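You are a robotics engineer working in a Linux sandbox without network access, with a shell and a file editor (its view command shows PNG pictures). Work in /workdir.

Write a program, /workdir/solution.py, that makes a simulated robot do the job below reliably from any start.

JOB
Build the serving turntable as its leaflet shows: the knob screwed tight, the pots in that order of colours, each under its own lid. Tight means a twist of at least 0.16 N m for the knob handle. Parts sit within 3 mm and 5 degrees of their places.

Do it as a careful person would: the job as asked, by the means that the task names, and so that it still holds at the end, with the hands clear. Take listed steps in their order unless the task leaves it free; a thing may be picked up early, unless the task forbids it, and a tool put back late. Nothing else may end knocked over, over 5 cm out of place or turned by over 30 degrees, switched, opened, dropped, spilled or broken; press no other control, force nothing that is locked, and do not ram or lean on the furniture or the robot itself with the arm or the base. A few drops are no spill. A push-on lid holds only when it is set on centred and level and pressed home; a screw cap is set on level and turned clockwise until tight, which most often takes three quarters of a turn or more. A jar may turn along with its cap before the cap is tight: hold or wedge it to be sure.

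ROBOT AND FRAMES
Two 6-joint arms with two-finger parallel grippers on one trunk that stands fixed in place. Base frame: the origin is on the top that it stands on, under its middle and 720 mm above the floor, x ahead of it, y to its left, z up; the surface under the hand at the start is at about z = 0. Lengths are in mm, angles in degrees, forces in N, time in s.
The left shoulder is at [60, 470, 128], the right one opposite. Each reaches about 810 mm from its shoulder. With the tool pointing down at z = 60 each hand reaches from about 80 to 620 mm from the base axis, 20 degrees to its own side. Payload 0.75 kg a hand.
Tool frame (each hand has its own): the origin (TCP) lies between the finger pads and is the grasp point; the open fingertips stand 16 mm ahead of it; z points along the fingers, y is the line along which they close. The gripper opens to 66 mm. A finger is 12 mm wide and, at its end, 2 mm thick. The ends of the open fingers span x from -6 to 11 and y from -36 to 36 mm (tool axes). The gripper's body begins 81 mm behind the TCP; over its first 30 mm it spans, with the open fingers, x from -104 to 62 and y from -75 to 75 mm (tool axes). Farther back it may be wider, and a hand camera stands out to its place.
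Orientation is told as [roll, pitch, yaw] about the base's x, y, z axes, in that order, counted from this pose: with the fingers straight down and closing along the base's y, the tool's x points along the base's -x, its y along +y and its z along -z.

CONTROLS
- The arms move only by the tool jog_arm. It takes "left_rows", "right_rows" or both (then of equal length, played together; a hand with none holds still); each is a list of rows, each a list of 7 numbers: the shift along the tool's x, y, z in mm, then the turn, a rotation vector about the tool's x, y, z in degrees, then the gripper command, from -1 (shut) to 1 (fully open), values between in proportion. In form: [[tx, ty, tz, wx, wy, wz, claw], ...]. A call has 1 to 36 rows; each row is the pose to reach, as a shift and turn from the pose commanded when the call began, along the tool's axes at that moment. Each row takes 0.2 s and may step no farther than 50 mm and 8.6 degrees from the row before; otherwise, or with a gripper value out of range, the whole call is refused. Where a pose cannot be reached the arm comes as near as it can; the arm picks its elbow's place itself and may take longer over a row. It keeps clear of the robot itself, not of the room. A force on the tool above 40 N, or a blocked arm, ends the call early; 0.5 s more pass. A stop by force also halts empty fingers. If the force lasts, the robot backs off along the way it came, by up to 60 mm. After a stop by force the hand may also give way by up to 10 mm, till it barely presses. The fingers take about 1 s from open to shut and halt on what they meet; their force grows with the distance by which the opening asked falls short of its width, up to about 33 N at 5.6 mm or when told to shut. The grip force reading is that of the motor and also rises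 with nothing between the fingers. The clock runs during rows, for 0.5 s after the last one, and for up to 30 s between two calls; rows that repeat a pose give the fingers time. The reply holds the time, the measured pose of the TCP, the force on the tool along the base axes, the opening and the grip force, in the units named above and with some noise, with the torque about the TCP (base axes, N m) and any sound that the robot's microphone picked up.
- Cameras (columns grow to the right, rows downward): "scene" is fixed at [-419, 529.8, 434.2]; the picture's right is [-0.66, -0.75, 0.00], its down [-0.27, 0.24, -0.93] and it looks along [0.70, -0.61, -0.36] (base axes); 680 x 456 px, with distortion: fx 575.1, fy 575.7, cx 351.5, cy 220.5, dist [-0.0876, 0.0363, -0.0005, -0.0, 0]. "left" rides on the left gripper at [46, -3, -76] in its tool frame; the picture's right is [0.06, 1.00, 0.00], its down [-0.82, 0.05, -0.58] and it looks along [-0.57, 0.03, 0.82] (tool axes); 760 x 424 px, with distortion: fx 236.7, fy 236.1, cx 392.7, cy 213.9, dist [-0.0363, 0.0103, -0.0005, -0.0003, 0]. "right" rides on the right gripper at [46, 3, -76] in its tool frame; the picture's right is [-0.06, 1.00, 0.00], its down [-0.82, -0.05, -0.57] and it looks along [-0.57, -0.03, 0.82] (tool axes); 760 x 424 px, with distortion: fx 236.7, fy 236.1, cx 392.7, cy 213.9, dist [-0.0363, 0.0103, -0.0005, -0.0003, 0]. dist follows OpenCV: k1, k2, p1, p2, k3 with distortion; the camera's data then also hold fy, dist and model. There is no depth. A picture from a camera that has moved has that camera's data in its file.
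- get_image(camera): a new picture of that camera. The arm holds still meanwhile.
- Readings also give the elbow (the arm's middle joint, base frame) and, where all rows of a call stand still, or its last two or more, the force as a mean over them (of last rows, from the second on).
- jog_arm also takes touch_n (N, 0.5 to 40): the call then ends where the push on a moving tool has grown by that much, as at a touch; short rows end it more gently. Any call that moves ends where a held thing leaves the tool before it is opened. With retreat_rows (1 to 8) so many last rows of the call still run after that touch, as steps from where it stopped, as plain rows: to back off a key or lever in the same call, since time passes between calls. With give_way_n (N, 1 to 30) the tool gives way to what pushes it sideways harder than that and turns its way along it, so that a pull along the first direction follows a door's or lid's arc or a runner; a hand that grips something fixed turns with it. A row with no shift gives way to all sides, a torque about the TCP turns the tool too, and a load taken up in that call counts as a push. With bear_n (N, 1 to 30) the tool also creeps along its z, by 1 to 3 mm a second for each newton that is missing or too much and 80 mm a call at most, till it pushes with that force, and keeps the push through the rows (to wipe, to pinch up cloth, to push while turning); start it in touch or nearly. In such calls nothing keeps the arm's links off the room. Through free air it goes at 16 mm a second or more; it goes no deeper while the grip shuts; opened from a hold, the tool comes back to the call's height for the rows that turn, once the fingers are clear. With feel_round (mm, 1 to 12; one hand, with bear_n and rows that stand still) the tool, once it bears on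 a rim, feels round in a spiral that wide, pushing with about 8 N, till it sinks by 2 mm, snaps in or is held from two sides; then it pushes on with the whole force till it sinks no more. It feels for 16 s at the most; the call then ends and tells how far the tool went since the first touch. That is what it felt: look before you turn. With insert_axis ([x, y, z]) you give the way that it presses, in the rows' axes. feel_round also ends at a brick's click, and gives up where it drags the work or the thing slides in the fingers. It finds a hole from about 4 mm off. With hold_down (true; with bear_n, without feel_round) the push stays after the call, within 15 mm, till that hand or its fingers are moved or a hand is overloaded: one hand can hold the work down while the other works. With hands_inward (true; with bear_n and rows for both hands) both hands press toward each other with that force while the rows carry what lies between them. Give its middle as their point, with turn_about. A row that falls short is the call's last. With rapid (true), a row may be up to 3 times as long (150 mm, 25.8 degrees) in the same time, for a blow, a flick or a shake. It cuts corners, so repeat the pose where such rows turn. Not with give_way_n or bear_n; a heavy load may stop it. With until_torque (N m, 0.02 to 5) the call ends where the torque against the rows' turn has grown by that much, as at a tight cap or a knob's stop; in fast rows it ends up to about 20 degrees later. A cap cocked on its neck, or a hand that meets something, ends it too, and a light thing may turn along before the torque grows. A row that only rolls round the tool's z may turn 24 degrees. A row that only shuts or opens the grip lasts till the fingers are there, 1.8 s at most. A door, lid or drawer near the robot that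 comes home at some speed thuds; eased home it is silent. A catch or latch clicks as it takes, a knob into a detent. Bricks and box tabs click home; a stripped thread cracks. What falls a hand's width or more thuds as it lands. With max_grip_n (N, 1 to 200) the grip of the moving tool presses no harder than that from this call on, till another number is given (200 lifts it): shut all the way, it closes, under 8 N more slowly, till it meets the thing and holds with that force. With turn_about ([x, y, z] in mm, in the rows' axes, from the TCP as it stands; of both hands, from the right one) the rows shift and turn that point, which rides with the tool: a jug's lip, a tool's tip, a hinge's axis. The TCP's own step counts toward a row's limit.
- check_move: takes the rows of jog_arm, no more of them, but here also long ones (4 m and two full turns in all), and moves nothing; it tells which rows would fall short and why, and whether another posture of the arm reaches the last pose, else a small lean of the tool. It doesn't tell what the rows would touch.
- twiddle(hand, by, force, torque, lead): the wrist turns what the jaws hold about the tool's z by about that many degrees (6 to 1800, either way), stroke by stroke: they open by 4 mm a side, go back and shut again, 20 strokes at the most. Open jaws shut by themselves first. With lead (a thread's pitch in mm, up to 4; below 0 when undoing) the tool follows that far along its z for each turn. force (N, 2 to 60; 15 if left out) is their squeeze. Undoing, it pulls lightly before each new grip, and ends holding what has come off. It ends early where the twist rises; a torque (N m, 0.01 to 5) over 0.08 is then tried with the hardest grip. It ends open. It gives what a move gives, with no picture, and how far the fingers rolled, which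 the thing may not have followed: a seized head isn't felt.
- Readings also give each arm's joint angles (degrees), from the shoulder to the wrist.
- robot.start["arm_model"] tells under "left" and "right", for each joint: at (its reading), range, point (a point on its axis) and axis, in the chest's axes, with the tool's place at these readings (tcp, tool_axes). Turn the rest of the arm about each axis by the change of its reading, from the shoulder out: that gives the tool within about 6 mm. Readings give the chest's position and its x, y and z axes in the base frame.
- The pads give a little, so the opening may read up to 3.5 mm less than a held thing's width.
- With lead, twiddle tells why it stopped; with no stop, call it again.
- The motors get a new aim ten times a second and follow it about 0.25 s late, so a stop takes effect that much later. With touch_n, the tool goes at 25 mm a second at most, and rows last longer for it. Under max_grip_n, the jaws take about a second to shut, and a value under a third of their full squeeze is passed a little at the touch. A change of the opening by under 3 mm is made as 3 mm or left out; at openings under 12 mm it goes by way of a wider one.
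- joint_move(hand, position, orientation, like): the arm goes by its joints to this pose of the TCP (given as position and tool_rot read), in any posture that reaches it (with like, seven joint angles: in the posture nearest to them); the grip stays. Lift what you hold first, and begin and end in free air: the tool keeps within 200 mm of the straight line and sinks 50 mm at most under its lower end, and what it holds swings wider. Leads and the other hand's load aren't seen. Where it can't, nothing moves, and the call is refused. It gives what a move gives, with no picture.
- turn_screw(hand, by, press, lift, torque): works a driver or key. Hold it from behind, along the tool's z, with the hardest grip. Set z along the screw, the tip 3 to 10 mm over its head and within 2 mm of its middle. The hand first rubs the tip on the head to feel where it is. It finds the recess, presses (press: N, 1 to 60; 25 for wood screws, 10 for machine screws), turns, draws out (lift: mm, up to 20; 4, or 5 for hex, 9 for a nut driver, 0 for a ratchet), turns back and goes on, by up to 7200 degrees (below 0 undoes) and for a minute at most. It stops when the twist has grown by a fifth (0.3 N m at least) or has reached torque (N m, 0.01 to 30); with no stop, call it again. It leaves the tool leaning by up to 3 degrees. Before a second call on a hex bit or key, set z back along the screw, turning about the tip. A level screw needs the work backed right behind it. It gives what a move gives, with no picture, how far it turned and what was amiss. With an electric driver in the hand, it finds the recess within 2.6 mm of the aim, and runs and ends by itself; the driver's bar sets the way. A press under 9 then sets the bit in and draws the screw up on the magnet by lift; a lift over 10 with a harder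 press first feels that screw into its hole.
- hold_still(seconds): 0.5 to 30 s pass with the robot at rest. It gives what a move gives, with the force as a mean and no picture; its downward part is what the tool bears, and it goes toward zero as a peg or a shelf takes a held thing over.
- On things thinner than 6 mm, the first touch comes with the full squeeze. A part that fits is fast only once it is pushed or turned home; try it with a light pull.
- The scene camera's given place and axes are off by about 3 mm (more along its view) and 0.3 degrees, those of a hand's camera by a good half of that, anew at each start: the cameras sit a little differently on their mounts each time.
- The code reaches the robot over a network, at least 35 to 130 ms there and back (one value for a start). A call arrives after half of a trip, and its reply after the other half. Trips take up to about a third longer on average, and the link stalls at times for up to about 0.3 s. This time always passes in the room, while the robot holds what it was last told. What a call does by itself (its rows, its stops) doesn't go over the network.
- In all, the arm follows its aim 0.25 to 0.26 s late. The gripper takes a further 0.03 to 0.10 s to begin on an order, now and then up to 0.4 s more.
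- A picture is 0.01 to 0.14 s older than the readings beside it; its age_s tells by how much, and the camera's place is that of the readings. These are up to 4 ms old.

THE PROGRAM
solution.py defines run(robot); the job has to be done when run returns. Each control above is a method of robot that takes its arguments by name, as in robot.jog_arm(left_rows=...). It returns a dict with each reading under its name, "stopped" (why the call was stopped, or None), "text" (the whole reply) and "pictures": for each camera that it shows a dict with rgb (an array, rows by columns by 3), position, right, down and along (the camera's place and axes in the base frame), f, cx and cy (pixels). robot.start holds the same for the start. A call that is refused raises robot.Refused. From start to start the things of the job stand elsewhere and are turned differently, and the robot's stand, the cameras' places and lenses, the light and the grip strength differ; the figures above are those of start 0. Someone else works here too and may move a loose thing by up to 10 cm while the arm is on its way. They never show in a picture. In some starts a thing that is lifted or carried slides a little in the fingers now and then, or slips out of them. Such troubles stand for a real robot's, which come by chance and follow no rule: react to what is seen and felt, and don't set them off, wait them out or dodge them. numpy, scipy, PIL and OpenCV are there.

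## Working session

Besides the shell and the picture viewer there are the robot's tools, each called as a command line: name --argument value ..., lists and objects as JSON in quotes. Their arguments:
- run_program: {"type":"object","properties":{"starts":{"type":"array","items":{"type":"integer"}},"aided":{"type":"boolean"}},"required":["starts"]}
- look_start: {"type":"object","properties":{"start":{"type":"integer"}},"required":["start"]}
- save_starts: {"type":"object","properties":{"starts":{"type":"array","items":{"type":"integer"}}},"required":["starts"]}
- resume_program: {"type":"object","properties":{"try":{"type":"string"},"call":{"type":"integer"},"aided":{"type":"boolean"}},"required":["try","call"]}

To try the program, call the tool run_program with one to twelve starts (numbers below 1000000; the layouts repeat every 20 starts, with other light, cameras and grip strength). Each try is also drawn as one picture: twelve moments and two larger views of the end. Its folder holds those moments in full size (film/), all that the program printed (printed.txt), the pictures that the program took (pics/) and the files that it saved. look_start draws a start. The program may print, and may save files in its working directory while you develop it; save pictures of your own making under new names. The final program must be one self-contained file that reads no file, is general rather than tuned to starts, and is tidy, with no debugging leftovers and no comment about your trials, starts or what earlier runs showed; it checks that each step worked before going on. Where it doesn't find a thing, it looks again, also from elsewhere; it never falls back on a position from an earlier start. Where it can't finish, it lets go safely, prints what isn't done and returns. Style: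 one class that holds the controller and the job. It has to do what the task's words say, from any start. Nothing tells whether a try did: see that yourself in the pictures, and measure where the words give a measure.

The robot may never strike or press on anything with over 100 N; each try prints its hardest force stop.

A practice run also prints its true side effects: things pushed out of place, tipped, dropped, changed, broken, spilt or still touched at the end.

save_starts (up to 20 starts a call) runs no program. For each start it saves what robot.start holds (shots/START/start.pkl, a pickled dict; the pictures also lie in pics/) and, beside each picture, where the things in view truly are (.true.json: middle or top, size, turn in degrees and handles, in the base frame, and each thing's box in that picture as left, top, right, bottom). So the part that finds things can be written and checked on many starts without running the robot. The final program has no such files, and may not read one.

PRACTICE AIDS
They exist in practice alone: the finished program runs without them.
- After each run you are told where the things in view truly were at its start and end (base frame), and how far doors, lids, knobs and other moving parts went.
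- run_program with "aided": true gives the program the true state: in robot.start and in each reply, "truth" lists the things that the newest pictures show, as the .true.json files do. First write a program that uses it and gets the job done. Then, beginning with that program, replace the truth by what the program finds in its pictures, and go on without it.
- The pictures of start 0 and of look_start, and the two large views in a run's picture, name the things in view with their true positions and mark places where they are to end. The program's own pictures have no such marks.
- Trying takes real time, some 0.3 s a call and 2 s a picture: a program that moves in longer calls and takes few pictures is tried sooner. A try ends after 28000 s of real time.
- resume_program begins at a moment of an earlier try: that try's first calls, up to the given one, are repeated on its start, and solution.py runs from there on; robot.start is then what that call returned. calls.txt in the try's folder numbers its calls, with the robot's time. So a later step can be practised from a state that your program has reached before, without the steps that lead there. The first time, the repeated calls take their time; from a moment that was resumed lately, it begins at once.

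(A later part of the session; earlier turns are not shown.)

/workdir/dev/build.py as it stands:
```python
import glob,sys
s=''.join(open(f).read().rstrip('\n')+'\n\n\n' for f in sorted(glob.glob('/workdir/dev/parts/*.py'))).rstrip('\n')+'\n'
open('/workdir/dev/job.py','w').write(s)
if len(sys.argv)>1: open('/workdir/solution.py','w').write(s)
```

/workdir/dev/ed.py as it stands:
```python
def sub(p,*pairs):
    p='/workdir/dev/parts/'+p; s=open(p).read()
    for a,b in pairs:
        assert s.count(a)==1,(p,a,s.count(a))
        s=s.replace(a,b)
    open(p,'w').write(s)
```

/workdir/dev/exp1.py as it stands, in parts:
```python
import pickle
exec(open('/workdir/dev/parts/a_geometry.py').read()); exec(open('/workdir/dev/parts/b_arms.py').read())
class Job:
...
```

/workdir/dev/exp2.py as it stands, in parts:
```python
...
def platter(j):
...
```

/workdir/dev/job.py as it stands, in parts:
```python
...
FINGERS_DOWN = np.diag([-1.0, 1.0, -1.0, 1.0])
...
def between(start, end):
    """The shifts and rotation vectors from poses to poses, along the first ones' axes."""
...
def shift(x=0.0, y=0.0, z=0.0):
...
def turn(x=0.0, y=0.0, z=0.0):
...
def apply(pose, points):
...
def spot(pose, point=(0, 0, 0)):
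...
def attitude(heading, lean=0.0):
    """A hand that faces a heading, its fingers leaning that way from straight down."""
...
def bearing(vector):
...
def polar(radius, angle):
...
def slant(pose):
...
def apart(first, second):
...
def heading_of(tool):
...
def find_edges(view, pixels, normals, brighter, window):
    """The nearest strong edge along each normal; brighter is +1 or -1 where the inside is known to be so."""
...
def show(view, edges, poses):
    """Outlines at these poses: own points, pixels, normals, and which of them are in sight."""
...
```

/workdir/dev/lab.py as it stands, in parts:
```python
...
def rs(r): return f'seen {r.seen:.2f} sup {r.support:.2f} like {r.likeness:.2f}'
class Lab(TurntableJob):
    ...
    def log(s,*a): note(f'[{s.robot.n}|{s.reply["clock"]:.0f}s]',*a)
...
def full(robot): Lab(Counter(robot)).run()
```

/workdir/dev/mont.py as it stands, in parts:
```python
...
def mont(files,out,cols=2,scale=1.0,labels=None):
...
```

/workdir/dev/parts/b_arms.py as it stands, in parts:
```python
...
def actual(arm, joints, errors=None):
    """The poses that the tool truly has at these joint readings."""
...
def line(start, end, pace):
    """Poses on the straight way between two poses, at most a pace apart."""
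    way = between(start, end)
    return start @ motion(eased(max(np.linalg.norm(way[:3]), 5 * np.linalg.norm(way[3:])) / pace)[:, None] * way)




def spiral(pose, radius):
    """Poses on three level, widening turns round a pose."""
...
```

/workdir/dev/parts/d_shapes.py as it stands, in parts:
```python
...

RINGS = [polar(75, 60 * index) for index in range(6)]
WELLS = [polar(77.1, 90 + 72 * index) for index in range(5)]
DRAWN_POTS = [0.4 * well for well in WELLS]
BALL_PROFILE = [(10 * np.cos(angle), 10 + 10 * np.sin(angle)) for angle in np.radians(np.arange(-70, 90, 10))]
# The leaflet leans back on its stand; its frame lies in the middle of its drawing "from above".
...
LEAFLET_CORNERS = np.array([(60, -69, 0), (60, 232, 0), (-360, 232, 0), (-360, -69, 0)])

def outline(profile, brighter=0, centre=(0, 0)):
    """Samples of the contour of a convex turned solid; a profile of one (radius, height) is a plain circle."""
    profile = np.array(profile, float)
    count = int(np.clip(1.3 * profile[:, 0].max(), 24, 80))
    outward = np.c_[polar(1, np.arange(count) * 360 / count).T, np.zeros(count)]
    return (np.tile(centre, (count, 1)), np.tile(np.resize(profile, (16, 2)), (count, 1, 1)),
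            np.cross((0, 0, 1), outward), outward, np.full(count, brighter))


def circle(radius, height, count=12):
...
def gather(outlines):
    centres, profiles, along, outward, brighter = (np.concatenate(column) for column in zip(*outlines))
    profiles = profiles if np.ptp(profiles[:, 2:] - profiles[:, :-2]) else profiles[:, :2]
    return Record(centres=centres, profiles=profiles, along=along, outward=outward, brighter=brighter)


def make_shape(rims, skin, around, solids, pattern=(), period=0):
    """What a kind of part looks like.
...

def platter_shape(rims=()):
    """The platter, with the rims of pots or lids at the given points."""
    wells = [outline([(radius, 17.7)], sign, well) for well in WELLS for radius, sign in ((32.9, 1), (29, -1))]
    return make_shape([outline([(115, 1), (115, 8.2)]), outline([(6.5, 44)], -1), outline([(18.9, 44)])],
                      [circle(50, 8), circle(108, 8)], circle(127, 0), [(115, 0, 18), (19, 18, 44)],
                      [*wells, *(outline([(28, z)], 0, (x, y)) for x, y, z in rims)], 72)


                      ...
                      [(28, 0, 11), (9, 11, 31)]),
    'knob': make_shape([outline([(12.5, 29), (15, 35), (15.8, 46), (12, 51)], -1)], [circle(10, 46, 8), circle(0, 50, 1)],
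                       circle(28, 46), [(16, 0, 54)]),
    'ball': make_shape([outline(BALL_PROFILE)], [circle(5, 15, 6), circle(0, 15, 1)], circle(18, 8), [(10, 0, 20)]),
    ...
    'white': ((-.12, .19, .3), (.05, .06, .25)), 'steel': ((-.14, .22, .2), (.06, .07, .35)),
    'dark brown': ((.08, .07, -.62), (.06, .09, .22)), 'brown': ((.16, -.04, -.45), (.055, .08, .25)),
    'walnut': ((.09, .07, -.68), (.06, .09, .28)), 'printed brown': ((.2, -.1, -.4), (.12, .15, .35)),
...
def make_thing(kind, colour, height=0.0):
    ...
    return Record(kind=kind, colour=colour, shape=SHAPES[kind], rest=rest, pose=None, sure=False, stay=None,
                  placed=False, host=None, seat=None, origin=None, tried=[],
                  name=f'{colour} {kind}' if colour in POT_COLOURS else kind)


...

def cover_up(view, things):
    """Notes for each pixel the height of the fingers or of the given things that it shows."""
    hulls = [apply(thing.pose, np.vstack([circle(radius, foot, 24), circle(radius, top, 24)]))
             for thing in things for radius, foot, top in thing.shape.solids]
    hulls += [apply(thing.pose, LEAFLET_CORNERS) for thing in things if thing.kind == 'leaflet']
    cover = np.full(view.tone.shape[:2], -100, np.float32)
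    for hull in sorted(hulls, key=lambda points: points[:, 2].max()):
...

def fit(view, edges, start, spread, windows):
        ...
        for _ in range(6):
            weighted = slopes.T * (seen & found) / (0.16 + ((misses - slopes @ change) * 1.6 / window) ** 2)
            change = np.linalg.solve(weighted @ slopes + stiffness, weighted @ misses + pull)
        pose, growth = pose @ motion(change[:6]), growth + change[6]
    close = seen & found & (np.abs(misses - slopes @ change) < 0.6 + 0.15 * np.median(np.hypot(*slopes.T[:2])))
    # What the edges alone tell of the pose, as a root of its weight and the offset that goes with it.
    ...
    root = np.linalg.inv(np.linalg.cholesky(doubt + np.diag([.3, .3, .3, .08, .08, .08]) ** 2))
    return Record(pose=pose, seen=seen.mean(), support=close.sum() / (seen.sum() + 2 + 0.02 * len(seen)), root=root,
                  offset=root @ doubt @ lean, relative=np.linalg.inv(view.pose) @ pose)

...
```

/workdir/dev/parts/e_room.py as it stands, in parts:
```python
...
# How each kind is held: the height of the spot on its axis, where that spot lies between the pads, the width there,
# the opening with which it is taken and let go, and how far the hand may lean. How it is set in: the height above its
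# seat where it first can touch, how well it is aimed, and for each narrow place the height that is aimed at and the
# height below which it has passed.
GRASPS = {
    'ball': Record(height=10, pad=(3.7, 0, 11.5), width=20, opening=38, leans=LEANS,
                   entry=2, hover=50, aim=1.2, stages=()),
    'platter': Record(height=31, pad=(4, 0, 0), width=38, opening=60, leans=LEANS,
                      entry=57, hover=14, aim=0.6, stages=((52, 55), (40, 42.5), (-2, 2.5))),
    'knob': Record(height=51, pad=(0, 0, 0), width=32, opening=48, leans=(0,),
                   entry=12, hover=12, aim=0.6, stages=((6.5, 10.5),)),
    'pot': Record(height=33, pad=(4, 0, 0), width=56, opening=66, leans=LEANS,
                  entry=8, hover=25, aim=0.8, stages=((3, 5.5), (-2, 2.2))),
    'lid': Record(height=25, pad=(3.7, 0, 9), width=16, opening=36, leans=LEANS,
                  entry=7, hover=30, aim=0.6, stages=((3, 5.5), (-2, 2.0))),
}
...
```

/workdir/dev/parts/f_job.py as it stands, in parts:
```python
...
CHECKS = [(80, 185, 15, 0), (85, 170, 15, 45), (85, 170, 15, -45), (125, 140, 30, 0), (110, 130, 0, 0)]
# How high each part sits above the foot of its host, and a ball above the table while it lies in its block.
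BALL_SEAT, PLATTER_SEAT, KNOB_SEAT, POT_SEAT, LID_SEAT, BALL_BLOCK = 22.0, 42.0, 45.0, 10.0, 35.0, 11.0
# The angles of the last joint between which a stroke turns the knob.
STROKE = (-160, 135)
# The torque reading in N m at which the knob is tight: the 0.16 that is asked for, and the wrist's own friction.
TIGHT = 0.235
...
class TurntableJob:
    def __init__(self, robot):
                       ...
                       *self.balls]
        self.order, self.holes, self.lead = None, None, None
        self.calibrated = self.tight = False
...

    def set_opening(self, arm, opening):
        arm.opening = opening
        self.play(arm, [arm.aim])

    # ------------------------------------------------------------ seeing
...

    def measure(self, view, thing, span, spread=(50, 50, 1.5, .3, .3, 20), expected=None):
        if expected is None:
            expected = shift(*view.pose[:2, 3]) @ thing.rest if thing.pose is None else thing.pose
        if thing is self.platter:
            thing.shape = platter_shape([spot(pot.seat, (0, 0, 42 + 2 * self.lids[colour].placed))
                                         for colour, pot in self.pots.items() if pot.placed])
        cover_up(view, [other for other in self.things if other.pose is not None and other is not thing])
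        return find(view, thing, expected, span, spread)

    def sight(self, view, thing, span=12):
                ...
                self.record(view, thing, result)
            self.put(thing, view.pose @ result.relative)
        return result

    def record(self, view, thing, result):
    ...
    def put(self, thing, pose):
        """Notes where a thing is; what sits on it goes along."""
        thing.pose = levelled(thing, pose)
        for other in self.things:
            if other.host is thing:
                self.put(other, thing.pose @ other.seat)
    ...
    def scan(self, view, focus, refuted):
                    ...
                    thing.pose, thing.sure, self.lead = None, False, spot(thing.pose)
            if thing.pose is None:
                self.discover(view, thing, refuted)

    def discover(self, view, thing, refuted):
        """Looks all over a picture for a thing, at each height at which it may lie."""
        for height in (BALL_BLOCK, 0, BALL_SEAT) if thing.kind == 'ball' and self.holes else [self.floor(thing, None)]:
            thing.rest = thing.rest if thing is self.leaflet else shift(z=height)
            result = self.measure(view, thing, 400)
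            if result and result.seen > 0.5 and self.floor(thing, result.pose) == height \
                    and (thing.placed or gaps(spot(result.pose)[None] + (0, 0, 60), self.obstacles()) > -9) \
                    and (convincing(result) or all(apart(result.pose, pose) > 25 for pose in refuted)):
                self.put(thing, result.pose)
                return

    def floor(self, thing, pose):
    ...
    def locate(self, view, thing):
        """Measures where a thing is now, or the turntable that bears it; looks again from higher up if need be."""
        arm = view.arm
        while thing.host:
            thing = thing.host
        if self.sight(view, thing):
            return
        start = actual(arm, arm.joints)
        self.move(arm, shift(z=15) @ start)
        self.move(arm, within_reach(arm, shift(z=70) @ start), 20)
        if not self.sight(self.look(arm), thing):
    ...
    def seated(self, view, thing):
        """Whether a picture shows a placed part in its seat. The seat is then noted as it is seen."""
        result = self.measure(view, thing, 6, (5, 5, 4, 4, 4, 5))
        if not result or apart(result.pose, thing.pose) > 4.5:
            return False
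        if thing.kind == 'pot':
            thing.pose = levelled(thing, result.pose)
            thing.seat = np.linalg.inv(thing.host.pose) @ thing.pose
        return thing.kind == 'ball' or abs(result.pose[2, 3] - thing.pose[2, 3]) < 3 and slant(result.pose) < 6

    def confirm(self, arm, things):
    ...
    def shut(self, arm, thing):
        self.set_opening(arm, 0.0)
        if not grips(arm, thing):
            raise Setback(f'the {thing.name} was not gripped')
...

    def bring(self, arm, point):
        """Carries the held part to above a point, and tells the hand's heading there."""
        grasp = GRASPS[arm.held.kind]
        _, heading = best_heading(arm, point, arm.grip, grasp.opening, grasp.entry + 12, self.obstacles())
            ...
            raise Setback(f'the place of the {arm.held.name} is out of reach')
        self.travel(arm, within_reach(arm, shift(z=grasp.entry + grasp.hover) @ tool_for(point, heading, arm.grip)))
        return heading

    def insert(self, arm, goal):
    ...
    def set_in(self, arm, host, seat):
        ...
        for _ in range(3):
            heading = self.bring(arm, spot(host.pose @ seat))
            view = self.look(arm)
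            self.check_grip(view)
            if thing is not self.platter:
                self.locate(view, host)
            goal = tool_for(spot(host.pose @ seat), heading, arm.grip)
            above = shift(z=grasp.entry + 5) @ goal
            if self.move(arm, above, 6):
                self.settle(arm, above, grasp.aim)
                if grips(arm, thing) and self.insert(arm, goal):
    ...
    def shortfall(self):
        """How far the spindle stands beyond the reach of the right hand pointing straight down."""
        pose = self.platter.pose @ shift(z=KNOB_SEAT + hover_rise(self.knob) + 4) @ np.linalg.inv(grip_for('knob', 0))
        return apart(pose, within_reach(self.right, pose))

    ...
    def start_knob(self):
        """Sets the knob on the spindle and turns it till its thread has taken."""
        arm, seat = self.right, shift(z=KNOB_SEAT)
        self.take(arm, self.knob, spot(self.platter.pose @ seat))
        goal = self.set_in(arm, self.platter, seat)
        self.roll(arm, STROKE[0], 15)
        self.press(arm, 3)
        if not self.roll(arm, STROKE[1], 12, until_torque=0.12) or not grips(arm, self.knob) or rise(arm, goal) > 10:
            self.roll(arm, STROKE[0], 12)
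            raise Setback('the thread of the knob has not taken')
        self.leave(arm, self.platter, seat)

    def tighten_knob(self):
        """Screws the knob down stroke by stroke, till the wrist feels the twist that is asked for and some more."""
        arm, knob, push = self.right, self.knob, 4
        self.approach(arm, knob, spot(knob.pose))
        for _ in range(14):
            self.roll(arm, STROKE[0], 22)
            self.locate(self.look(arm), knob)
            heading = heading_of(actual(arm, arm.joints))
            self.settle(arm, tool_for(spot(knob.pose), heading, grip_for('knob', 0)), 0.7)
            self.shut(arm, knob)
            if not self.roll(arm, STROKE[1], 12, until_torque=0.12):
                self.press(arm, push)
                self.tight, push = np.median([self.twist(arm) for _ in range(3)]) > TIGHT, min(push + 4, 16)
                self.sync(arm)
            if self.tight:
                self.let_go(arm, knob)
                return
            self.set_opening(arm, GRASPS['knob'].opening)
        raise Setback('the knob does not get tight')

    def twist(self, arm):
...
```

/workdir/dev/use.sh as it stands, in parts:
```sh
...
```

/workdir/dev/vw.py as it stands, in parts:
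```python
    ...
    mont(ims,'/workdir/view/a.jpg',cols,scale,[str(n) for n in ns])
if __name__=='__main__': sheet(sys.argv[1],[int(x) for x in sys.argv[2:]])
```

View /workdir/view/a.jpg

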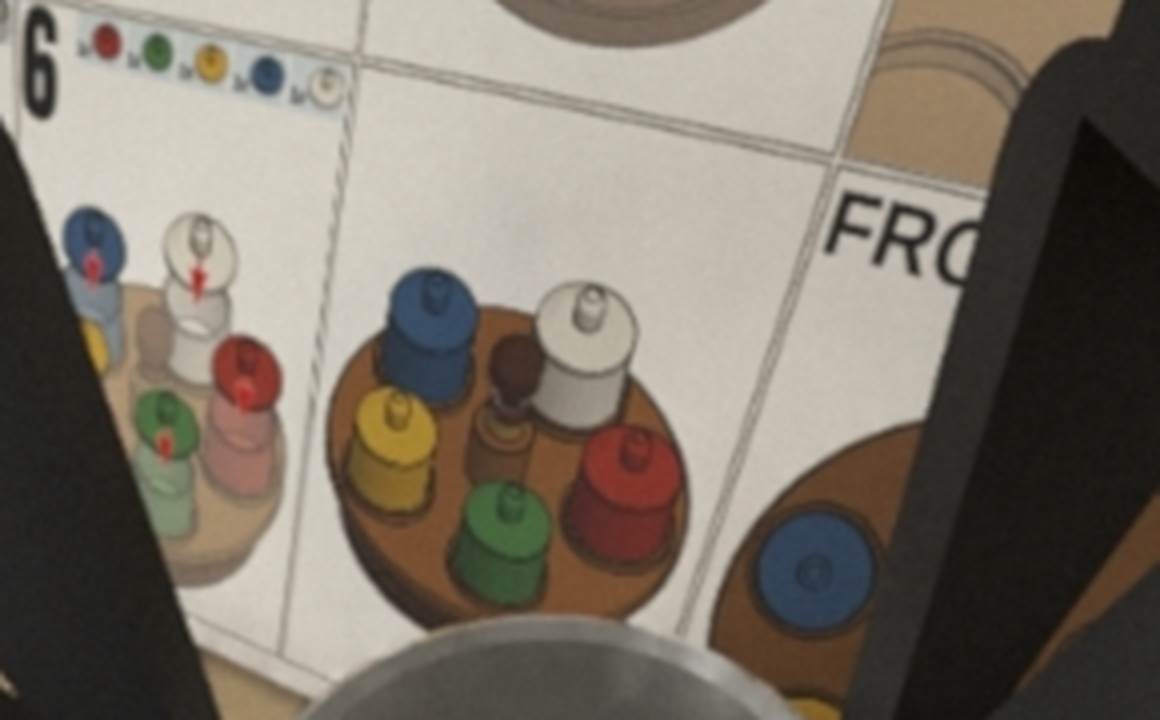

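```bash
cd /workdir/dev; cp -r parts parts_020; cat > e1.py <<'E'
from ed import sub
sub('b_arms.py',("""5 * np.linalg.norm(way[3:])) / pace)[:, None] * way)




def spiral""","""5 * np.linalg.norm(way[3:])) / pace)[:, None] * way)


def spiral"""))
sub('d_shapes.py',
("""BALL_PROFILE =""","""KNOB_HEAD = [(13.5, 24.7), (15.8, 46), (15.5, 47.5)]
BALL_PROFILE ="""),
('''def outline(profile, brighter=0, centre=(0, 0)):
    """Samples of the contour of a convex turned solid; a profile of one (radius, height) is a plain circle."""
    profile = np.array(profile, float)
    count = int(np.clip(1.3 * profile[:, 0].max(), 24, 80))
    outward = np.c_[polar(1, np.arange(count) * 360 / count).T, np.zeros(count)]
    return (np.tile(centre, (count, 1)), np.tile(np.resize(profile, (16, 2)), (count, 1, 1)),
            np.cross((0, 0, 1), outward), outward, np.full(count, brighter))
''','''def outline(profile, brighter=0, centre=(0, 0), play=0.15):
    """Samples of the contour of a convex turned solid; a profile of one (radius, height) is a plain circle.

    Brighter is +1 or -1 where the inside is known to be so, and play is how far the contour may lie off.
    """
    profile = np.array(profile, float)
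    count = int(np.clip(1.3 * profile[:, 0].max(), 24, 80))
    outward = np.c_[polar(1, np.arange(count) * 360 / count).T, np.zeros(count)]
    return (np.tile(centre, (count, 1)), np.tile(np.resize(profile, (16, 2)), (count, 1, 1)),
            np.cross((0, 0, 1), outward), outward, np.full(count, brighter), np.full(count, play))
'''),
("centres, profiles, along, outward, brighter = (","centres, profiles, along, outward, brighter, play = ("),
("outward=outward, brighter=brighter)","outward=outward, brighter=brighter, play=play)"),
('''def platter_shape(rims=()):
    """The platter, with the rims of pots or lids at the given points."""
    wells = [outline([(radius, 17.7)], sign, well) for well in WELLS for radius, sign in ((32.9, 1), (29, -1))]
    return make_shape([outline([(115, 1), (115, 8.2)]), outline([(6.5, 44)], -1), outline([(18.9, 44)])],
                      [circle(50, 8), circle(108, 8)], circle(127, 0), [(115, 0, 18), (19, 18, 44)],
                      [*wells, *(outline([(28, z)], 0, (x, y)) for x, y, z in rims)], 72)
''','''def platter_shape(tops=(None,) * 5):
    """The platter; tops gives for each well the height of the rim of the pot or lid in it, if there is one."""
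    wells = [outline([(radius, 17.7)], sign, well) for well, top in zip(WELLS, tops) if not top
             for radius, sign in ((32.9, 1), (29, -1))]
    wells += [outline([(28, POT_SEAT + 42), (28, top)], 0, well, 1.2) for well, top in zip(WELLS, tops) if top]
    return make_shape([outline([(115, 1), (115, 8.2)]), outline([(6.5, 44)], -1), outline([(18.9, 44)])],
                      [circle(50, 8), circle(108, 8)], circle(127, 0), [(115, 0, 18), (19, 18, 44)], wells, 72)
'''),
("""    'knob': make_shape([outline([(12.5, 29), (15, 35), (15.8, 46), (12, 51)], -1)], [circle(10, 46, 8), circle(0, 50, 1)],
                       circle(28, 46), [(16, 0, 54)]),""",
"""    'knob': make_shape([outline(KNOB_HEAD), outline([(12.45, 0), *KNOB_HEAD])], [circle(10, 46, 8), circle(0, 50, 1)],
                       circle(28, 46), [(16, 0, 54)]),"""),
("'brown': ((.16, -.04, -.45), (.055, .08, .25))","'brown': ((.15, -.05, -.53), (.055, .09, .3))"),
("RINGS = [","""# How high each part sits above the foot of its host, and a ball above the table while it lies in its block.
BALL_SEAT, PLATTER_SEAT, KNOB_SEAT, POT_SEAT, LID_SEAT, BALL_BLOCK = 22.0, 42.0, 45.0, 10.0, 35.0, 11.0
RINGS = ["""),
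("placed=False, host=None, seat=None, origin=None, tried=[],","placed=False, host=None, seat=None, origin=None, yaw=0.0, tried=[],"),
("""            weighted = slopes.T * (seen & found) / (0.16 + ((misses - slopes @ change) * 1.6 / window) ** 2)
""","""            noise = 0.14 + edges.play ** 2 + ((misses - slopes @ change) * 1.6 / window) ** 2
            weighted = slopes.T * (seen & found) / noise
"""),
("< 0.6 + 0.15 * np.median(np.hypot(*slopes.T[:2])))","< 0.6 + edges.play * np.median(np.hypot(*slopes.T[:2])))"),
("""    return Record(pose=pose, seen=seen.mean(), support=close.sum() / (seen.sum() + 2 + 0.02 * len(seen)), root=root,
                  offset=root @ doubt @ lean, relative=np.linalg.inv(view.pose) @ pose)""",
"""    plenty = min(len(seen), 250)
    return Record(pose=pose, seen=seen.sum() / plenty, support=close.sum() / (seen.sum() + 2 + 0.02 * plenty),
                  root=root, offset=root @ doubt @ lean, relative=np.linalg.inv(view.pose) @ pose)"""),
)
sub('e_room.py',("'knob': Record(height=51, pad=(0, 0, 0)","'knob': Record(height=50, pad=(3.5, 0, 0)"))
sub('f_job.py',
("""# How high each part sits above the foot of its host, and a ball above the table while it lies in its block.
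BALL_SEAT, PLATTER_SEAT, KNOB_SEAT, POT_SEAT, LID_SEAT, BALL_BLOCK = 22.0, 42.0, 45.0, 10.0, 35.0, 11.0
# The angles of the last joint between which a stroke turns the knob.
STROKE = (-160, 135)
""","""# The knob's thread, the knob's place in a hand that turns it, and the last joint's angles at the ends of a stroke.
THREAD, PITCH = 9.0, 1.5
TURNING_GRIP = np.linalg.inv(shift(z=51) @ attitude(0))
STROKE = (-160, 135)
"""),
("""    def set_opening(self, arm, opening):
        arm.opening = opening
        self.play(arm, [arm.aim])
""","""    def set_opening(self, arm, opening, width=None):
        \"\"\"Moves the fingers, and gives them more time if they haven't come to the width that is expected.\"\"\"
        arm.opening = opening
        for _ in range(2):
            self.play(arm, [arm.aim])
            if abs(arm.width - (width or opening)) < 3:
                return
"""),
("""        self.set_opening(arm, 0.0)
        if not grips""","""        self.set_opening(arm, 0.0, GRASPS[thing.kind].width - 1.5)
        if not grips"""),
("""    def measure(self, view, thing, span, spread=(50, 50, 1.5, .3, .3, 20), expected=None):
        if expected is None:
            expected = shift(*view.pose[:2, 3]) @ thing.rest if thing.pose is None else thing.pose
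        if thing is self.platter:
            thing.shape = platter_shape([spot(pot.seat, (0, 0, 42 + 2 * self.lids[colour].placed))
                                         for colour, pot in self.pots.items() if pot.placed])
        cover_up(view, [other for other in self.things if other.pose is not None and other is not thing])
        return find(view, thing, expected, span, spread)
""","""    def measure(self, view, thing, span, spread=(50, 50, 1.5, .3, .3, 20)):
        expected = shift(*view.pose[:2, 3]) @ thing.rest @ turn(z=thing.yaw) if thing.pose is None else thing.pose
        if thing.kind == 'ball':
            spread = (50, 50, .3, .3, .3, 1)
        if thing is self.platter and self.order:
            thing.shape = platter_shape([self.pots[colour].placed * (POT_SEAT + 42 + 2 * self.lids[colour].placed)
                                         for colour in self.order])
        cover_up(view, [other for other in self.things if other.pose is not None and other is not thing])
        return find(view, thing, expected, span, spread)
"""),
("""        \"\"\"Looks for a thing near where it was, and notes where it is.\"\"\"""",
 """        \"\"\"Looks for a thing near where it was, and notes where it is; a far view doesn't overrule what is known.\"\"\""""),
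("""            self.put(thing, view.pose @ result.relative)
        return result
""","""            if not thing.sure or np.linalg.norm(spot(result.relative)) < 300:
                self.put(thing, view.pose @ result.relative)
        return result
"""),
("""        thing.pose = levelled(thing, pose)
        for other""","""        thing.pose = levelled(thing, pose)
        thing.yaw = bearing(pose[:3, 0]) * (thing is not self.leaflet)
        for other"""),
("""            if thing.pose is None:
                self.discover(view, thing, refuted)
""","""            if not thing.sure and (thing.pose is None or not result):
                self.discover(view, thing, refuted)
"""),
("""        for height in (BALL_BLOCK, 0, BALL_SEAT) if thing.kind == 'ball' and self.holes else [self.floor(thing, None)]:
            thing.rest = thing.rest if thing is self.leaflet else shift(z=height)
            result = self.measure(view, thing, 400)
            if result and result.seen > 0.5 and self.floor(thing, result.pose) == height \\
                    and (thing.placed or gaps(spot(result.pose)[None] + (0, 0, 60), self.obstacles()) > -9) \\
                    and (convincing(result) or all(apart(result.pose, pose) > 25 for pose in refuted)):
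                self.put(thing, result.pose)
                return
""","""        guess, rest, thing.pose = thing.pose, thing.rest, None
        for height in (BALL_BLOCK, 0, BALL_SEAT) if thing.kind == 'ball' and self.holes else [self.floor(thing, None)]:
            thing.rest = rest if thing is self.leaflet else shift(z=height)
            result = self.measure(view, thing, 400)
            if result and result.seen > 0.45 and self.floor(thing, result.pose) == height \\
                    and (thing.placed or gaps(spot(result.pose)[None] + (0, 0, 60), self.obstacles()) > -9) \\
                    and (convincing(result) or guess is None and all(apart(result.pose, pose) > 25 for pose in refuted)):
                return self.put(thing, result.pose)
        thing.pose, thing.rest = guess, rest
"""),
("""        \"\"\"Whether a picture shows a placed part in its seat. The seat is then noted as it is seen.\"\"\"
        result = self.measure(view, thing, 6, (5, 5, 4, 4, 4, 5))
        if not result or apart(result.pose, thing.pose) > 4.5:
            return False
        if thing.kind == 'pot':
            thing.pose = levelled(thing, result.pose)
            thing.seat = np.linalg.inv(thing.host.pose) @ thing.pose
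        return thing.kind == 'ball' or abs(result.pose[2, 3] - thing.pose[2, 3]) < 3 and slant(result.pose) < 6
""","""        \"\"\"Whether a picture shows a placed part in its seat. For the knob it notes how far that is screwed down.\"\"\"
        result = self.measure(view, thing, 6, (1, 1, 5, 2, 2, 5) if thing is self.knob else (5, 5, 4, 4, 4, 5))
        if not result or apart(result.pose, thing.pose) > 6.5:
            return False
        if thing is self.knob:
            self.set_thread(result.pose[2, 3] - PLATTER_SEAT - KNOB_SEAT)
        return abs(result.pose[2, 3] - thing.pose[2, 3]) < 3 and slant(result.pose) < 6

    def set_thread(self, left):
        \"\"\"Notes how much thread the knob has left to go.\"\"\"
        self.thread = np.clip(left, 0, THREAD)
        self.knob.seat, self.knob.rest = shift(z=KNOB_SEAT + self.thread), shift(z=PLATTER_SEAT + KNOB_SEAT + self.thread)
        self.put(self.platter, self.platter.pose)
"""),
("self.order, self.holes, self.lead = None, None, None","self.order, self.holes, self.lead, self.thread = None, None, None, THREAD"),
("""    def bring(self, arm, point):
        \"\"\"Carries the held part to above a point, and tells the hand's heading there.\"\"\"
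""","""    def bring(self, arm, point, aside=0.0):
        \"\"\"Carries the held part to above a point, or outward of it, and tells the hand's heading there.\"\"\"
"""),
("""        self.travel(arm, within_reach(arm, shift(z=grasp.entry + grasp.hover) @ tool_for(point, heading, arm.grip)))
        return heading
""","""        above = shift(z=grasp.entry + grasp.hover) @ tool_for(point, heading, arm.grip)
        self.travel(arm, max((within_reach(arm, above @ shift(y=side)) for side in (aside, -aside)),
                             key=lambda pose: apart(pose, self.base.pose)))
        return heading
"""),
("""            heading = self.bring(arm, spot(host.pose @ seat))
            view = self.look(arm)
            self.check_grip(view)
            if thing is not self.platter:
                self.locate(view, host)
            goal = tool_for(spot(host.pose @ seat), heading, arm.grip)
            above = shift(z=grasp.entry + 5) @ goal
            if self.move(arm, above, 6):
""","""            heading = self.bring(arm, spot(host.pose @ seat), grasp.aside)
            view = self.look(arm)
            self.check_grip(view)
            if thing is not self.platter:
                self.locate(view, host)
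            goal = tool_for(spot(host.pose @ seat), heading, arm.grip)
            above, over = shift(z=grasp.entry + 5) @ goal, shift(z=grasp.entry + min(30, grasp.hover)) @ goal
            if self.drive(arm, [*line(actual(arm, arm.joints), over, 12), *line(over, above, 6)]):
"""),
("""        \"\"\"Measures where a thing is now, or the turntable that bears it; looks again from higher up if need be.\"\"\"
        arm = view.arm
        while thing.host:
            thing = thing.host
        if self.sight(view, thing):
            return
""","""        \"\"\"Measures where a thing is now, or the turntable that bears it; looks again from higher up if need be.\"\"\"
        arm = view.arm
        if thing.kind == 'pot' and thing.placed and not self.lids[thing.colour].placed and self.sight(view, thing):
            return
        while thing.host:
            thing = thing.host
        if self.sight(view, thing):
            return
"""),
("""@ np.linalg.inv(grip_for('knob', 0))
        return apart""","""@ np.linalg.inv(TURNING_GRIP)
        return apart"""),
("pose = self.platter.pose @ shift(z=KNOB_SEAT + hover_rise(self.knob) + 4)","pose = self.platter.pose @ shift(z=KNOB_SEAT + THREAD + hover_rise(self.knob) - 4)"),
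("""        \"\"\"Sets the knob on the spindle and turns it till its thread has taken.\"\"\"
        arm, seat = self.right, shift(z=KNOB_SEAT)
        self.take(arm, self.knob, spot(self.platter.pose @ seat))
        goal = self.set_in(arm, self.platter, seat)
        self.roll(arm, STROKE[0], 15)
        self.press(arm, 3)
        if not self.roll(arm, STROKE[1], 12, until_torque=0.12) or not grips(arm, self.knob) or rise(arm, goal) > 10:
            self.roll(arm, STROKE[0], 12)
            raise Setback('the thread of the knob has not taken')
        self.leave(arm, self.platter, seat)
""","""        \"\"\"Stands the knob on the end of the spindle.\"\"\"
        arm, seat = self.right, shift(z=KNOB_SEAT + THREAD)
        self.take(arm, self.knob, spot(self.platter.pose @ seat))
        self.set_in(arm, self.platter, seat)
        self.sync(arm)
        self.leave(arm, self.platter, seat)
        self.confirm(arm, [self.knob])
"""),
("""        arm, knob, push = self.right, self.knob, 4
        self.approach(arm, knob, spot(knob.pose))
        for _ in range(14):
            self.roll(arm, STROKE[0], 22)
            self.locate(self.look(arm), knob)
            heading = heading_of(actual(arm, arm.joints))
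            self.settle(arm, tool_for(spot(knob.pose), heading, grip_for('knob', 0)), 0.7)
            self.shut(arm, knob)
            if not self.roll(arm, STROKE[1], 12, until_torque=0.12):
                self.press(arm, push)
                self.tight, push = np.median([self.twist(arm) for _ in range(3)]) > TIGHT, min(push + 4, 16)
                self.sync(arm)
            if self.tight:
                self.let_go(arm, knob)
                return
            self.set_opening(arm, GRASPS['knob'].opening)
        raise Setback('the knob does not get tight')
""","""        arm, knob, push = self.right, self.knob, 6
        self.approach(arm, knob, spot(knob.pose))
        for _ in range(14):
            self.roll(arm, STROKE[0], 22)
            self.locate(self.look(arm), knob)
            self.settle(arm, tool_for(spot(knob.pose), heading_of(actual(arm, arm.joints)), TURNING_GRIP), 0.7)
            self.shut(arm, knob)
            self.press(arm, 6)
            free = self.roll(arm, STROKE[1], 12, until_torque=0.12)
            if not grips(arm, knob):
                raise Setback('the fingers have slipped off the knob')
            self.set_thread(self.thread - PITCH * (arm.joints[5] - STROKE[0]) / 360)
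            if not free:
                self.press(arm, push)
                twist, push = np.median([self.twist(arm) for _ in range(3)]), min(push + 4, 16)
                self.sync(arm)
                if twist > TIGHT:
                    break
            self.set_opening(arm, GRASPS['knob'].opening)
        else:
            raise Setback('the knob does not get tight')
        self.let_go(arm, knob)
        self.confirm(arm, [knob])
        if self.thread > 3:
            raise Setback('the knob is not down on the hub')
        self.tight = True
"""),
)
sub('e_room.py',
("entry=2, hover=50, aim=1.2, stages=()","entry=2, hover=50, aside=0, aim=1.2, stages=()"),
("entry=57, hover=14, aim=0.6,","entry=57, hover=14, aside=0, aim=0.6,"),
("entry=12, hover=12, aim=0.6, stages=((6.5, 10.5),)","entry=3, hover=12, aside=0, aim=0.6, stages=((-2.5, 1.5),)"),
("entry=8, hover=25, aim=0.8,","entry=8, hover=25, aside=0, aim=0.8,"),
("entry=7, hover=30, aim=0.6,","entry=7, hover=38, aside=62, aim=0.6,"),
("""How it is set in: the height above its
# seat where it first can touch, how well it is aimed, and for each narrow place the height that is aimed at and the
# height below which it has passed.""","""How it is set in: the height above its
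# seat where it first can touch, how far above and beside that the seat is looked at, how well it is aimed, and for
# each narrow place the height that is aimed at and the height below which it has passed."""))
E
python e1.py; python build.py
cat > p3.py <<'E'
from vw import *
# loaded platter, held platter and held knob offline
run='020_start0'; order=None
import re
order=eval([l for l in open('/workdir/runs/020_start0/log.txt') if l.startswith('order')][-1][6:])
for n in (240,242,255,368,383,402,421,445,452,462,477,508,520,533,546,548,556,565,568,576,584,592,598):
    v=loadv(vfile(run,n)); P=v.T[2]
    if P.pose is None: P.pose=last
    last=P.pose
    pots={t.colour:t for t in v.T[3:8]}; lids={t.colour:t for t in v.T[8:13]}
    P.shape=platter_shape([(pots[c].rest[2,3]>5)*(52+2*(lids[c].rest[2,3]>5)) for c in order])
    held=v.d['held']=='platter'
    cover_up(v,[] if held else [t for t in v.known if t is not P])
    r=find(v,P,P.pose,6 if held else 12,(4,4,3,3,3,5) if held else (50,50,1.5,.3,.3,20))
    if r is None:
        r=fit(v,P.shape.edges,P.pose,(4,4,3,3,3,5),(5,3,2,2)); print(n,'NONE',r.seen,r.support,[likeness(v,'brown',apply(r.pose,p)) for p in (P.shape.skin,P.shape.around)]); continue
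    print(n,spot(r.pose),'%.1f'%bearing(r.pose[:3,0]),rs(r))
for run,n in (('020_start0',264),('020_start0',266),('020_start0',276),('020_start0',282),('020_start19',192),('020_start19',194),('020_start19',206)):
    v=loadv(vfile(run,n)); k=v.T[13]; cover_up(v,[]); r=find(v,k,k.pose,6,(4,4,3,3,3,5))
    print(n,r and (between(v.tool,r.pose@np.linalg.inv(FINGERS_DOWN))[:5].round(1).tolist(),rs(r)))
E
python p3.py
```

```text
240 [325.3 261.3   8.2] -14.1 seen 0.88 sup 0.52 like 0.48
242 NONE 0.872 0.48 [np.float64(0.6573539121809605), np.float64(0.4535803870837542)]
255 [352.8 -85.   42.3] -37.8 seen 1.06 sup 0.76 like 0.41
368 [348.4 -86.8  41.7] -53.2 seen 0.62 sup 0.71 like 0.55
383 [348.7 -86.4  41.5] -53.1 seen 0.62 sup 0.81 like 0.50
402 [348.9 -87.   42. ] -52.5 seen 0.33 sup 0.78 like 0.60
421 [349.  -86.6  41.6] -52.0 seen 0.35 sup 0.76 like 0.48
445 [348.4 -86.9  41.8] -101.7 seen 0.24 sup 0.76 like 0.44
452 [349.1 -86.4  42.1] -101.0 seen 0.27 sup 0.84 like 0.48
462 [349.4 -86.4  42.1] -101.4 seen 0.35 sup 0.89 like 0.49
477 [348.7 -86.2  41.5] -100.7 seen 0.26 sup 0.82 like 0.63
508 [348.5 -86.4  41.2] -100.4 seen 0.17 sup 0.82 like 0.62
520 [348.5 -86.5  41.4] -103.2 seen 0.20 sup 0.72 like 0.57
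533 [348.8 -86.2  41.8] -102.1 seen 0.22 sup 0.80 like 0.47
546 [349.  -87.2  42. ] -99.8 seen 0.23 sup 0.71 like 0.44
548 [348.7 -86.8  41.9] -100.4 seen 0.28 sup 0.78 like 0.55
556 [349.1 -87.1  41.7] -41.7 seen 0.39 sup 0.78 like 0.55
565 [349.7 -87.1  41. ] -44.0 seen 0.18 sup 0.55 like 0.63
568 [349.9 -86.6  41.6] -44.2 seen 0.22 sup 0.71 like 0.61
576 [349.6 -86.9  41. ] -44.1 seen 0.44 sup 0.81 like 0.64
584 [351.  -87.9  40.7] -43.3 seen 0.32 sup 0.69 like 0.53
592 [349.5 -87.1  41.8] -43.8 seen 0.46 sup 0.83 like 0.66
598 [349.4 -87.1  41.2] -42.3 seen 0.21 sup 0.78 like 0.62
264 ([-4.3, -1.1, 51.8, 1.7, -5.6], 'seen 0.69 sup 0.86 like 0.61')
266 ([0.2, 0.1, 51.2, -0.3, -0.1], 'seen 0.71 sup 0.84 like 0.47')
276 ([-2.1, -0.2, 49.9, 0.1, -4.8], 'seen 0.62 sup 0.85 like 0.48')
282 ([-1.8, 0.7, 50.8, -0.8, -3.4], 'seen 0.69 sup 0.75 like 0.50')
192 ([-0.1, -0.0, 50.8, -0.2, 0.6], 'seen 0.71 sup 0.92 like 0.62')
194 ([1.1, 0.1, 45.0, -1.6, -5.2], 'seen 0.58 sup 0.84 like 0.47')
206 ([-2.6, 0.3, 47.5, -1.6, -6.6], 'seen 0.67 sup 0.80 like 0.49')
```

```bash
cd /workdir/dev; cat > e2.py <<'E'
from ed import sub
sub('d_shapes.py',
("""make_shape([outline(KNOB_HEAD), outline([(12.45, 0), *KNOB_HEAD])], [circle(10, 46, 8), circle(0, 50, 1)],
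                       circle(28, 46), [(16, 0, 54)]),""","""make_shape([outline([(12.45, z), *KNOB_HEAD]) for z in (0, 10, 25)],
                       [circle(10, 46, 8), circle(0, 50, 1)], circle(28, 46), [(16, 0, 54)]),"""))
E
python e2.py; python build.py; cat > g1.py <<'E'
from vw import *
def pivots(v,t,grip,tilts=(0,-4,4,-8,8)):
    pad=shift(*GRASPS[t.kind].pad); out=[]
    for a in tilts:
        e=v.tool@pad@turn(y=a)@np.linalg.inv(pad)@grip
        r=find(v,t,e,6,(4,4,2,2,2,5)); out.append((a,r))
    return out
if __name__=='__main__':
  for run,n,i in (('020_start0',264,13),('020_start0',266,13),('020_start0',276,13),('020_start0',282,13),('020_start19',192,13),('020_start19',194,13),('020_start19',206,13),('020_start0',240,2),('020_start0',242,2)):
    v=loadv(vfile(run,n)); k=v.T[i]; cover_up(v,[]); t0=time.time()
    print(n)
    for a,r in pivots(v,k,v.d['grip']):
        if r: print('   ',a,between(v.tool,r.pose@np.linalg.inv(FINGERS_DOWN))[:5].round(1).tolist(),rs(r),'edge %.2f'%edge_score(v,k.shape.edges,r.pose[None])[0],'slant %.1f'%slant(r.pose))
    print('   t %.1f'%(time.time()-t0))
E
python g1.py
```

```text
264
    0 [0.2, -0.0, 51.7, -0.2, 0.8] seen 0.71 sup 0.83 like 0.57 edge 0.51 slant 0.4
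    -4 [-4.2, -1.0, 51.6, 1.5, -5.7] seen 0.68 sup 0.80 like 0.56 edge 0.49 slant 6.3
    4 [0.2, 0.1, 51.8, -0.4, 1.0] seen 0.71 sup 0.83 like 0.63 edge 0.51 slant 0.7
    -8 [-3.1, 1.3, 49.1, -1.5, -7.2] seen 0.67 sup 0.80 like 0.58 edge 0.47 slant 7.7
    8 [-0.4, 0.0, 55.2, -0.6, 4.7] seen 0.78 sup 0.84 like 0.60 edge 0.52 slant 4.4
   t 0.1
266
    0 [0.1, -0.1, 51.1, -0.1, -0.4] seen 0.71 sup 0.79 like 0.46 edge 0.40 slant 2.3
    -4 [-3.2, 0.4, 48.2, -0.3, -8.6] seen 0.60 sup 0.80 like 0.44 edge 0.37 slant 6.1
    4 [-2.4, 0.0, 47.4, -0.9, 1.3] seen 0.72 sup 0.65 like 0.58 edge 0.34 slant 3.9
    -8 [-5.9, 1.8, 50.1, -2.3, -9.9] seen 0.64 sup 0.83 like 0.46 edge 0.36 slant 7.5
    8 [-2.3, 0.1, 47.7, -1.0, 2.2] seen 0.72 sup 0.63 like 0.55 edge 0.34 slant 4.7
   t 0.1
276
    0 [-1.1, 1.1, 50.4, -1.6, -2.8] seen 0.69 sup 0.64 like 0.47 edge 0.35 slant 2.1
    -4 [-3.7, 1.1, 51.0, -1.2, -6.0] seen 0.65 sup 0.61 like 0.44 edge 0.35 slant 1.6
    4 [1.1, 0.1, 52.1, -0.5, 2.9] seen 0.71 sup 0.84 like 0.43 edge 0.40 slant 7.5
    -8 [-6.7, 1.2, 49.4, -1.3, -11.6] seen 0.62 sup 0.78 like 0.46 edge 0.35 slant 7.1
    8 [5.9, 3.9, 46.1, -6.2, 2.6] seen 0.68 sup 0.65 like 0.55 edge 0.35 slant 9.2
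   t 0.1
282
    0 [-1.1, 0.9, 47.8, -1.0, -5.7] seen 0.67 sup 0.74 like 0.50 edge 0.36 slant 1.6
    -4 [-1.7, -0.1, 50.3, 0.3, -3.7] seen 0.69 sup 0.65 like 0.34 edge 0.38 slant 1.2
    4 [3.2, 0.1, 48.9, -0.2, 2.0] seen 0.71 sup 0.70 like 0.44 edge 0.39 slant 6.1
    -8 [-5.7, 1.1, 49.0, -1.3, -10.5] seen 0.58 sup 0.70 like 0.42 edge 0.35 slant 6.4
    8 [3.2, 0.1, 49.1, -0.4, 2.3] seen 0.71 sup 0.72 like 0.48 edge 0.39 slant 6.4
   t 0.1
192
    0 [-0.1, 0.0, 50.9, -0.3, 0.7] seen 0.71 sup 0.84 like 0.62 edge 0.50 slant 0.7
    -4 [-3.4, -0.3, 47.4, -0.8, -8.2] seen 0.67 sup 0.78 like 0.60 edge 0.50 slant 8.2
    4 [-0.9, -0.6, 53.9, 0.9, 3.3] seen 0.75 sup 0.82 like 0.58 edge 0.49 slant 3.4
    -8 [-4.0, -0.5, 50.2, -0.3, -5.9] seen 0.67 sup 0.82 like 0.64 edge 0.51 slant 5.8
    8 [-0.7, -0.2, 53.9, 0.4, 3.7] seen 0.79 sup 0.91 like 0.62 edge 0.49 slant 3.8
   t 0.1
194
    0 [-0.4, -0.1, 51.5, -0.6, 0.6] seen 0.71 sup 0.64 like 0.55 edge 0.39 slant 3.0
    -4 [-3.5, -0.2, 48.2, -1.0, -8.1] seen 0.67 sup 0.84 like 0.50 edge 0.38 slant 5.7
    4 [-3.3, 1.6, 48.1, -0.3, 1.6] seen 0.79 sup 0.60 like 0.58 edge 0.32 slant 4.0
    -8 [-6.2, 0.4, 49.5, -2.5, -9.8] seen 0.67 sup 0.74 like 0.46 edge 0.37 slant 7.7
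    8 [1.7, -0.2, 44.0, 2.6, 3.6] seen 0.75 sup 0.64 like 0.56 edge 0.37 slant 6.7
   t 0.1
206
    0 [-1.2, -1.1, 49.8, 1.1, -2.3] seen 0.67 sup 0.74 like 0.46 edge 0.40 slant 1.7
    -4 [-3.4, -0.4, 47.9, -0.8, -7.5] seen 0.67 sup 0.80 like 0.45 edge 0.39 slant 3.8
    4 [0.1, -0.1, 51.0, -0.1, 1.4] seen 0.72 sup 0.85 like 0.49 edge 0.43 slant 5.4
    -8 [-6.8, -3.4, 46.2, 2.7, -13.8] seen 0.62 sup 0.76 like 0.49 edge 0.35 slant 10.0
    8 [0.1, -0.1, 51.3, 0.0, 1.8] seen 0.72 sup 0.85 like 0.43 edge 0.43 slant 5.8
   t 0.1
240
    0 [20.3, 0.5, 27.3, -6.7, 28.4] seen 0.88 sup 0.51 like 0.48 edge 0.29 slant 0.4
   t 0.6
242
   t 0.6
```

```bash
cd /workdir/dev; cat > p4.py <<'E'
from vw import *
def draw(v,edges,P):
    _,px,nm,seen=show(v,edges,P); m,f=find_edges(v,px,nm,edges.brighter,2); ok=f&(abs(((m-px)*nm).sum(1))<0.9)
    im=cv2.resize(v.picture['rgb'][...,::-1][:,130:630],None,fx=2,fy=2,interpolation=cv2.INTER_CUBIC)
    for q,s,o in zip((px-(130,0)+.5)*2,seen,ok): 
        cv2.circle(im,tuple(q.astype(int).tolist()),2 if s else 1,((0,255,0) if o else (0,0,255)) if s else (255,255,255),-1)
    return im[::-1,::-1].copy()
if __name__=='__main__':
  ims=[]
  for n in (240,242):
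    v=loadv(vfile('020_start0',n)); P=v.T[2]; cover_up(v,[])
    r=fit(v,P.shape.edges,P.pose,(4,4,3,3,3,5),(8,5,3,2,2)); print(between(P.pose,r.pose),r.support)
    ims.append(draw(v,P.shape.edges,r.pose))
  mont(ims,'/workdir/view/a.jpg',2,0.9,['',''])
E
python p4.py
```

```text
[-0.1  0.6  0.  -0.3 -0.9  0.4] 0.504424778761062
[-0.1  0.5 -0.  -0.3 -0.9  0.4] 0.48
```

View /workdir/view/a.jpg

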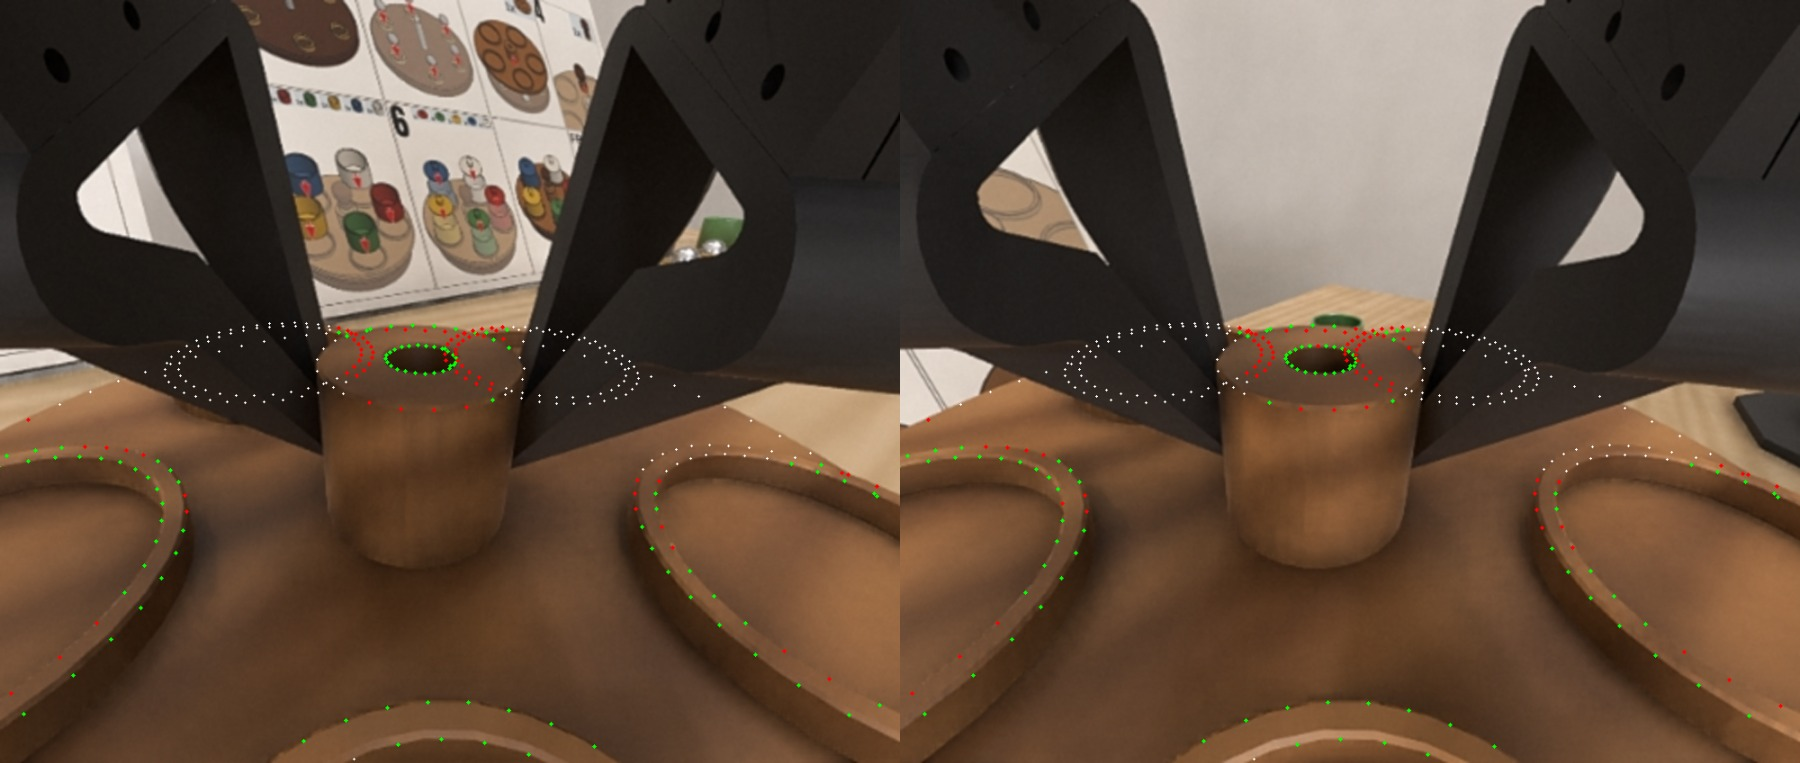

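```bash
cd /workdir/dev; cat > e3.py <<'E'
from ed import sub
sub('d_shapes.py',
('''def cover_up(view, things):
    """Notes for each pixel the height of the fingers or of the given things that it shows."""
    hulls = [apply(thing.pose, np.vstack([circle(radius, foot, 24), circle(radius, top, 24)]))
             for thing in things for radius, foot, top in thing.shape.solids]
    hulls += [apply(thing.pose, LEAFLET_CORNERS) for thing in things if thing.kind == 'leaflet']
''','''def cover_up(view, things, target=None):
    """Notes for each pixel the height of the fingers or things that it shows; of a target only what juts up counts."""
    hulls = [apply(thing.pose, np.vstack([circle(radius, foot, 24), circle(radius, top, 24)]))
             for thing in things for radius, foot, top in thing.shape.solids[thing is target:]]
    hulls += [apply(thing.pose, LEAFLET_CORNERS) for thing in things if thing.kind == 'leaflet' and thing is not target]
'''))
sub('f_job.py',
("cover_up(view, [other for other in self.things if other.pose is not None and other is not thing])","cover_up(view, [other for other in self.things if other.pose is not None], thing)"),
("""        arm = view.arm
        if not grips(arm, arm.held):
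            raise Setback(f'the {arm.held.name} has slipped out')
        cover_up(view, [])
        result = find(view, arm.held, view.tool @ arm.grip, 6, (4, 4, 3, 3, 3, 5))
        if result:
""","""        arm, thing = view.arm, view.arm.held
        if not grips(arm, thing):
            raise Setback(f'the {thing.name} has slipped out')
        cover_up(view, [thing], thing)
        results = [find(view, thing, view.tool @ turn(y=swing) @ arm.grip, 6, (4, 4, 3, 3, 3, 5))
                   for swing in ((0, 4, -4, 8, -8) if thing is self.knob else (0,))]
        result = max(filter(None, results), default=None, key=lambda result: edge_score(
            view, thing.shape.edges, result.pose) - 0.004 * np.linalg.norm(between(thing.pose, result.pose)))
        if result:
"""))
E
python e3.py; python build.py; sed -i "s/cover_up(v,\[\] if held else \[t for t in v.known if t is not P\])/cover_up(v,[P] if held else v.known,P)/" p3.py; python p3.py | head -8; python -c "
from vw import *
v=loadv(vfile('020_start0',264)); k=v.T[13]; print(edge_score(v,k.shape.edges,k.pose))"; ./use.sh; cat ../solution.py
```

```text
240 [325.3 261.4   8.2] -14.1 seen 0.66 sup 0.64 like 0.52
242 [354.4 -83.1 104.3] -37.5 seen 0.66 sup 0.60 like 0.51
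255 [352.8 -85.   42.3] -37.8 seen 1.02 sup 0.78 like 0.39
368 [348.4 -86.8  41.8] -53.2 seen 0.62 sup 0.71 like 0.55
383 [348.7 -86.4  41.5] -53.1 seen 0.62 sup 0.81 like 0.50
402 [348.9 -87.   42. ] -52.5 seen 0.33 sup 0.78 like 0.60
421 [349.  -86.6  41.6] -52.0 seen 0.35 sup 0.76 like 0.48
445 [348.4 -86.9  41.8] -101.7 seen 0.24 sup 0.76 like 0.44
0.4994166349856952
import sys; sys.path.insert(0,'/workdir/dev')
import lab
def run(robot): lab.full(robot)
```

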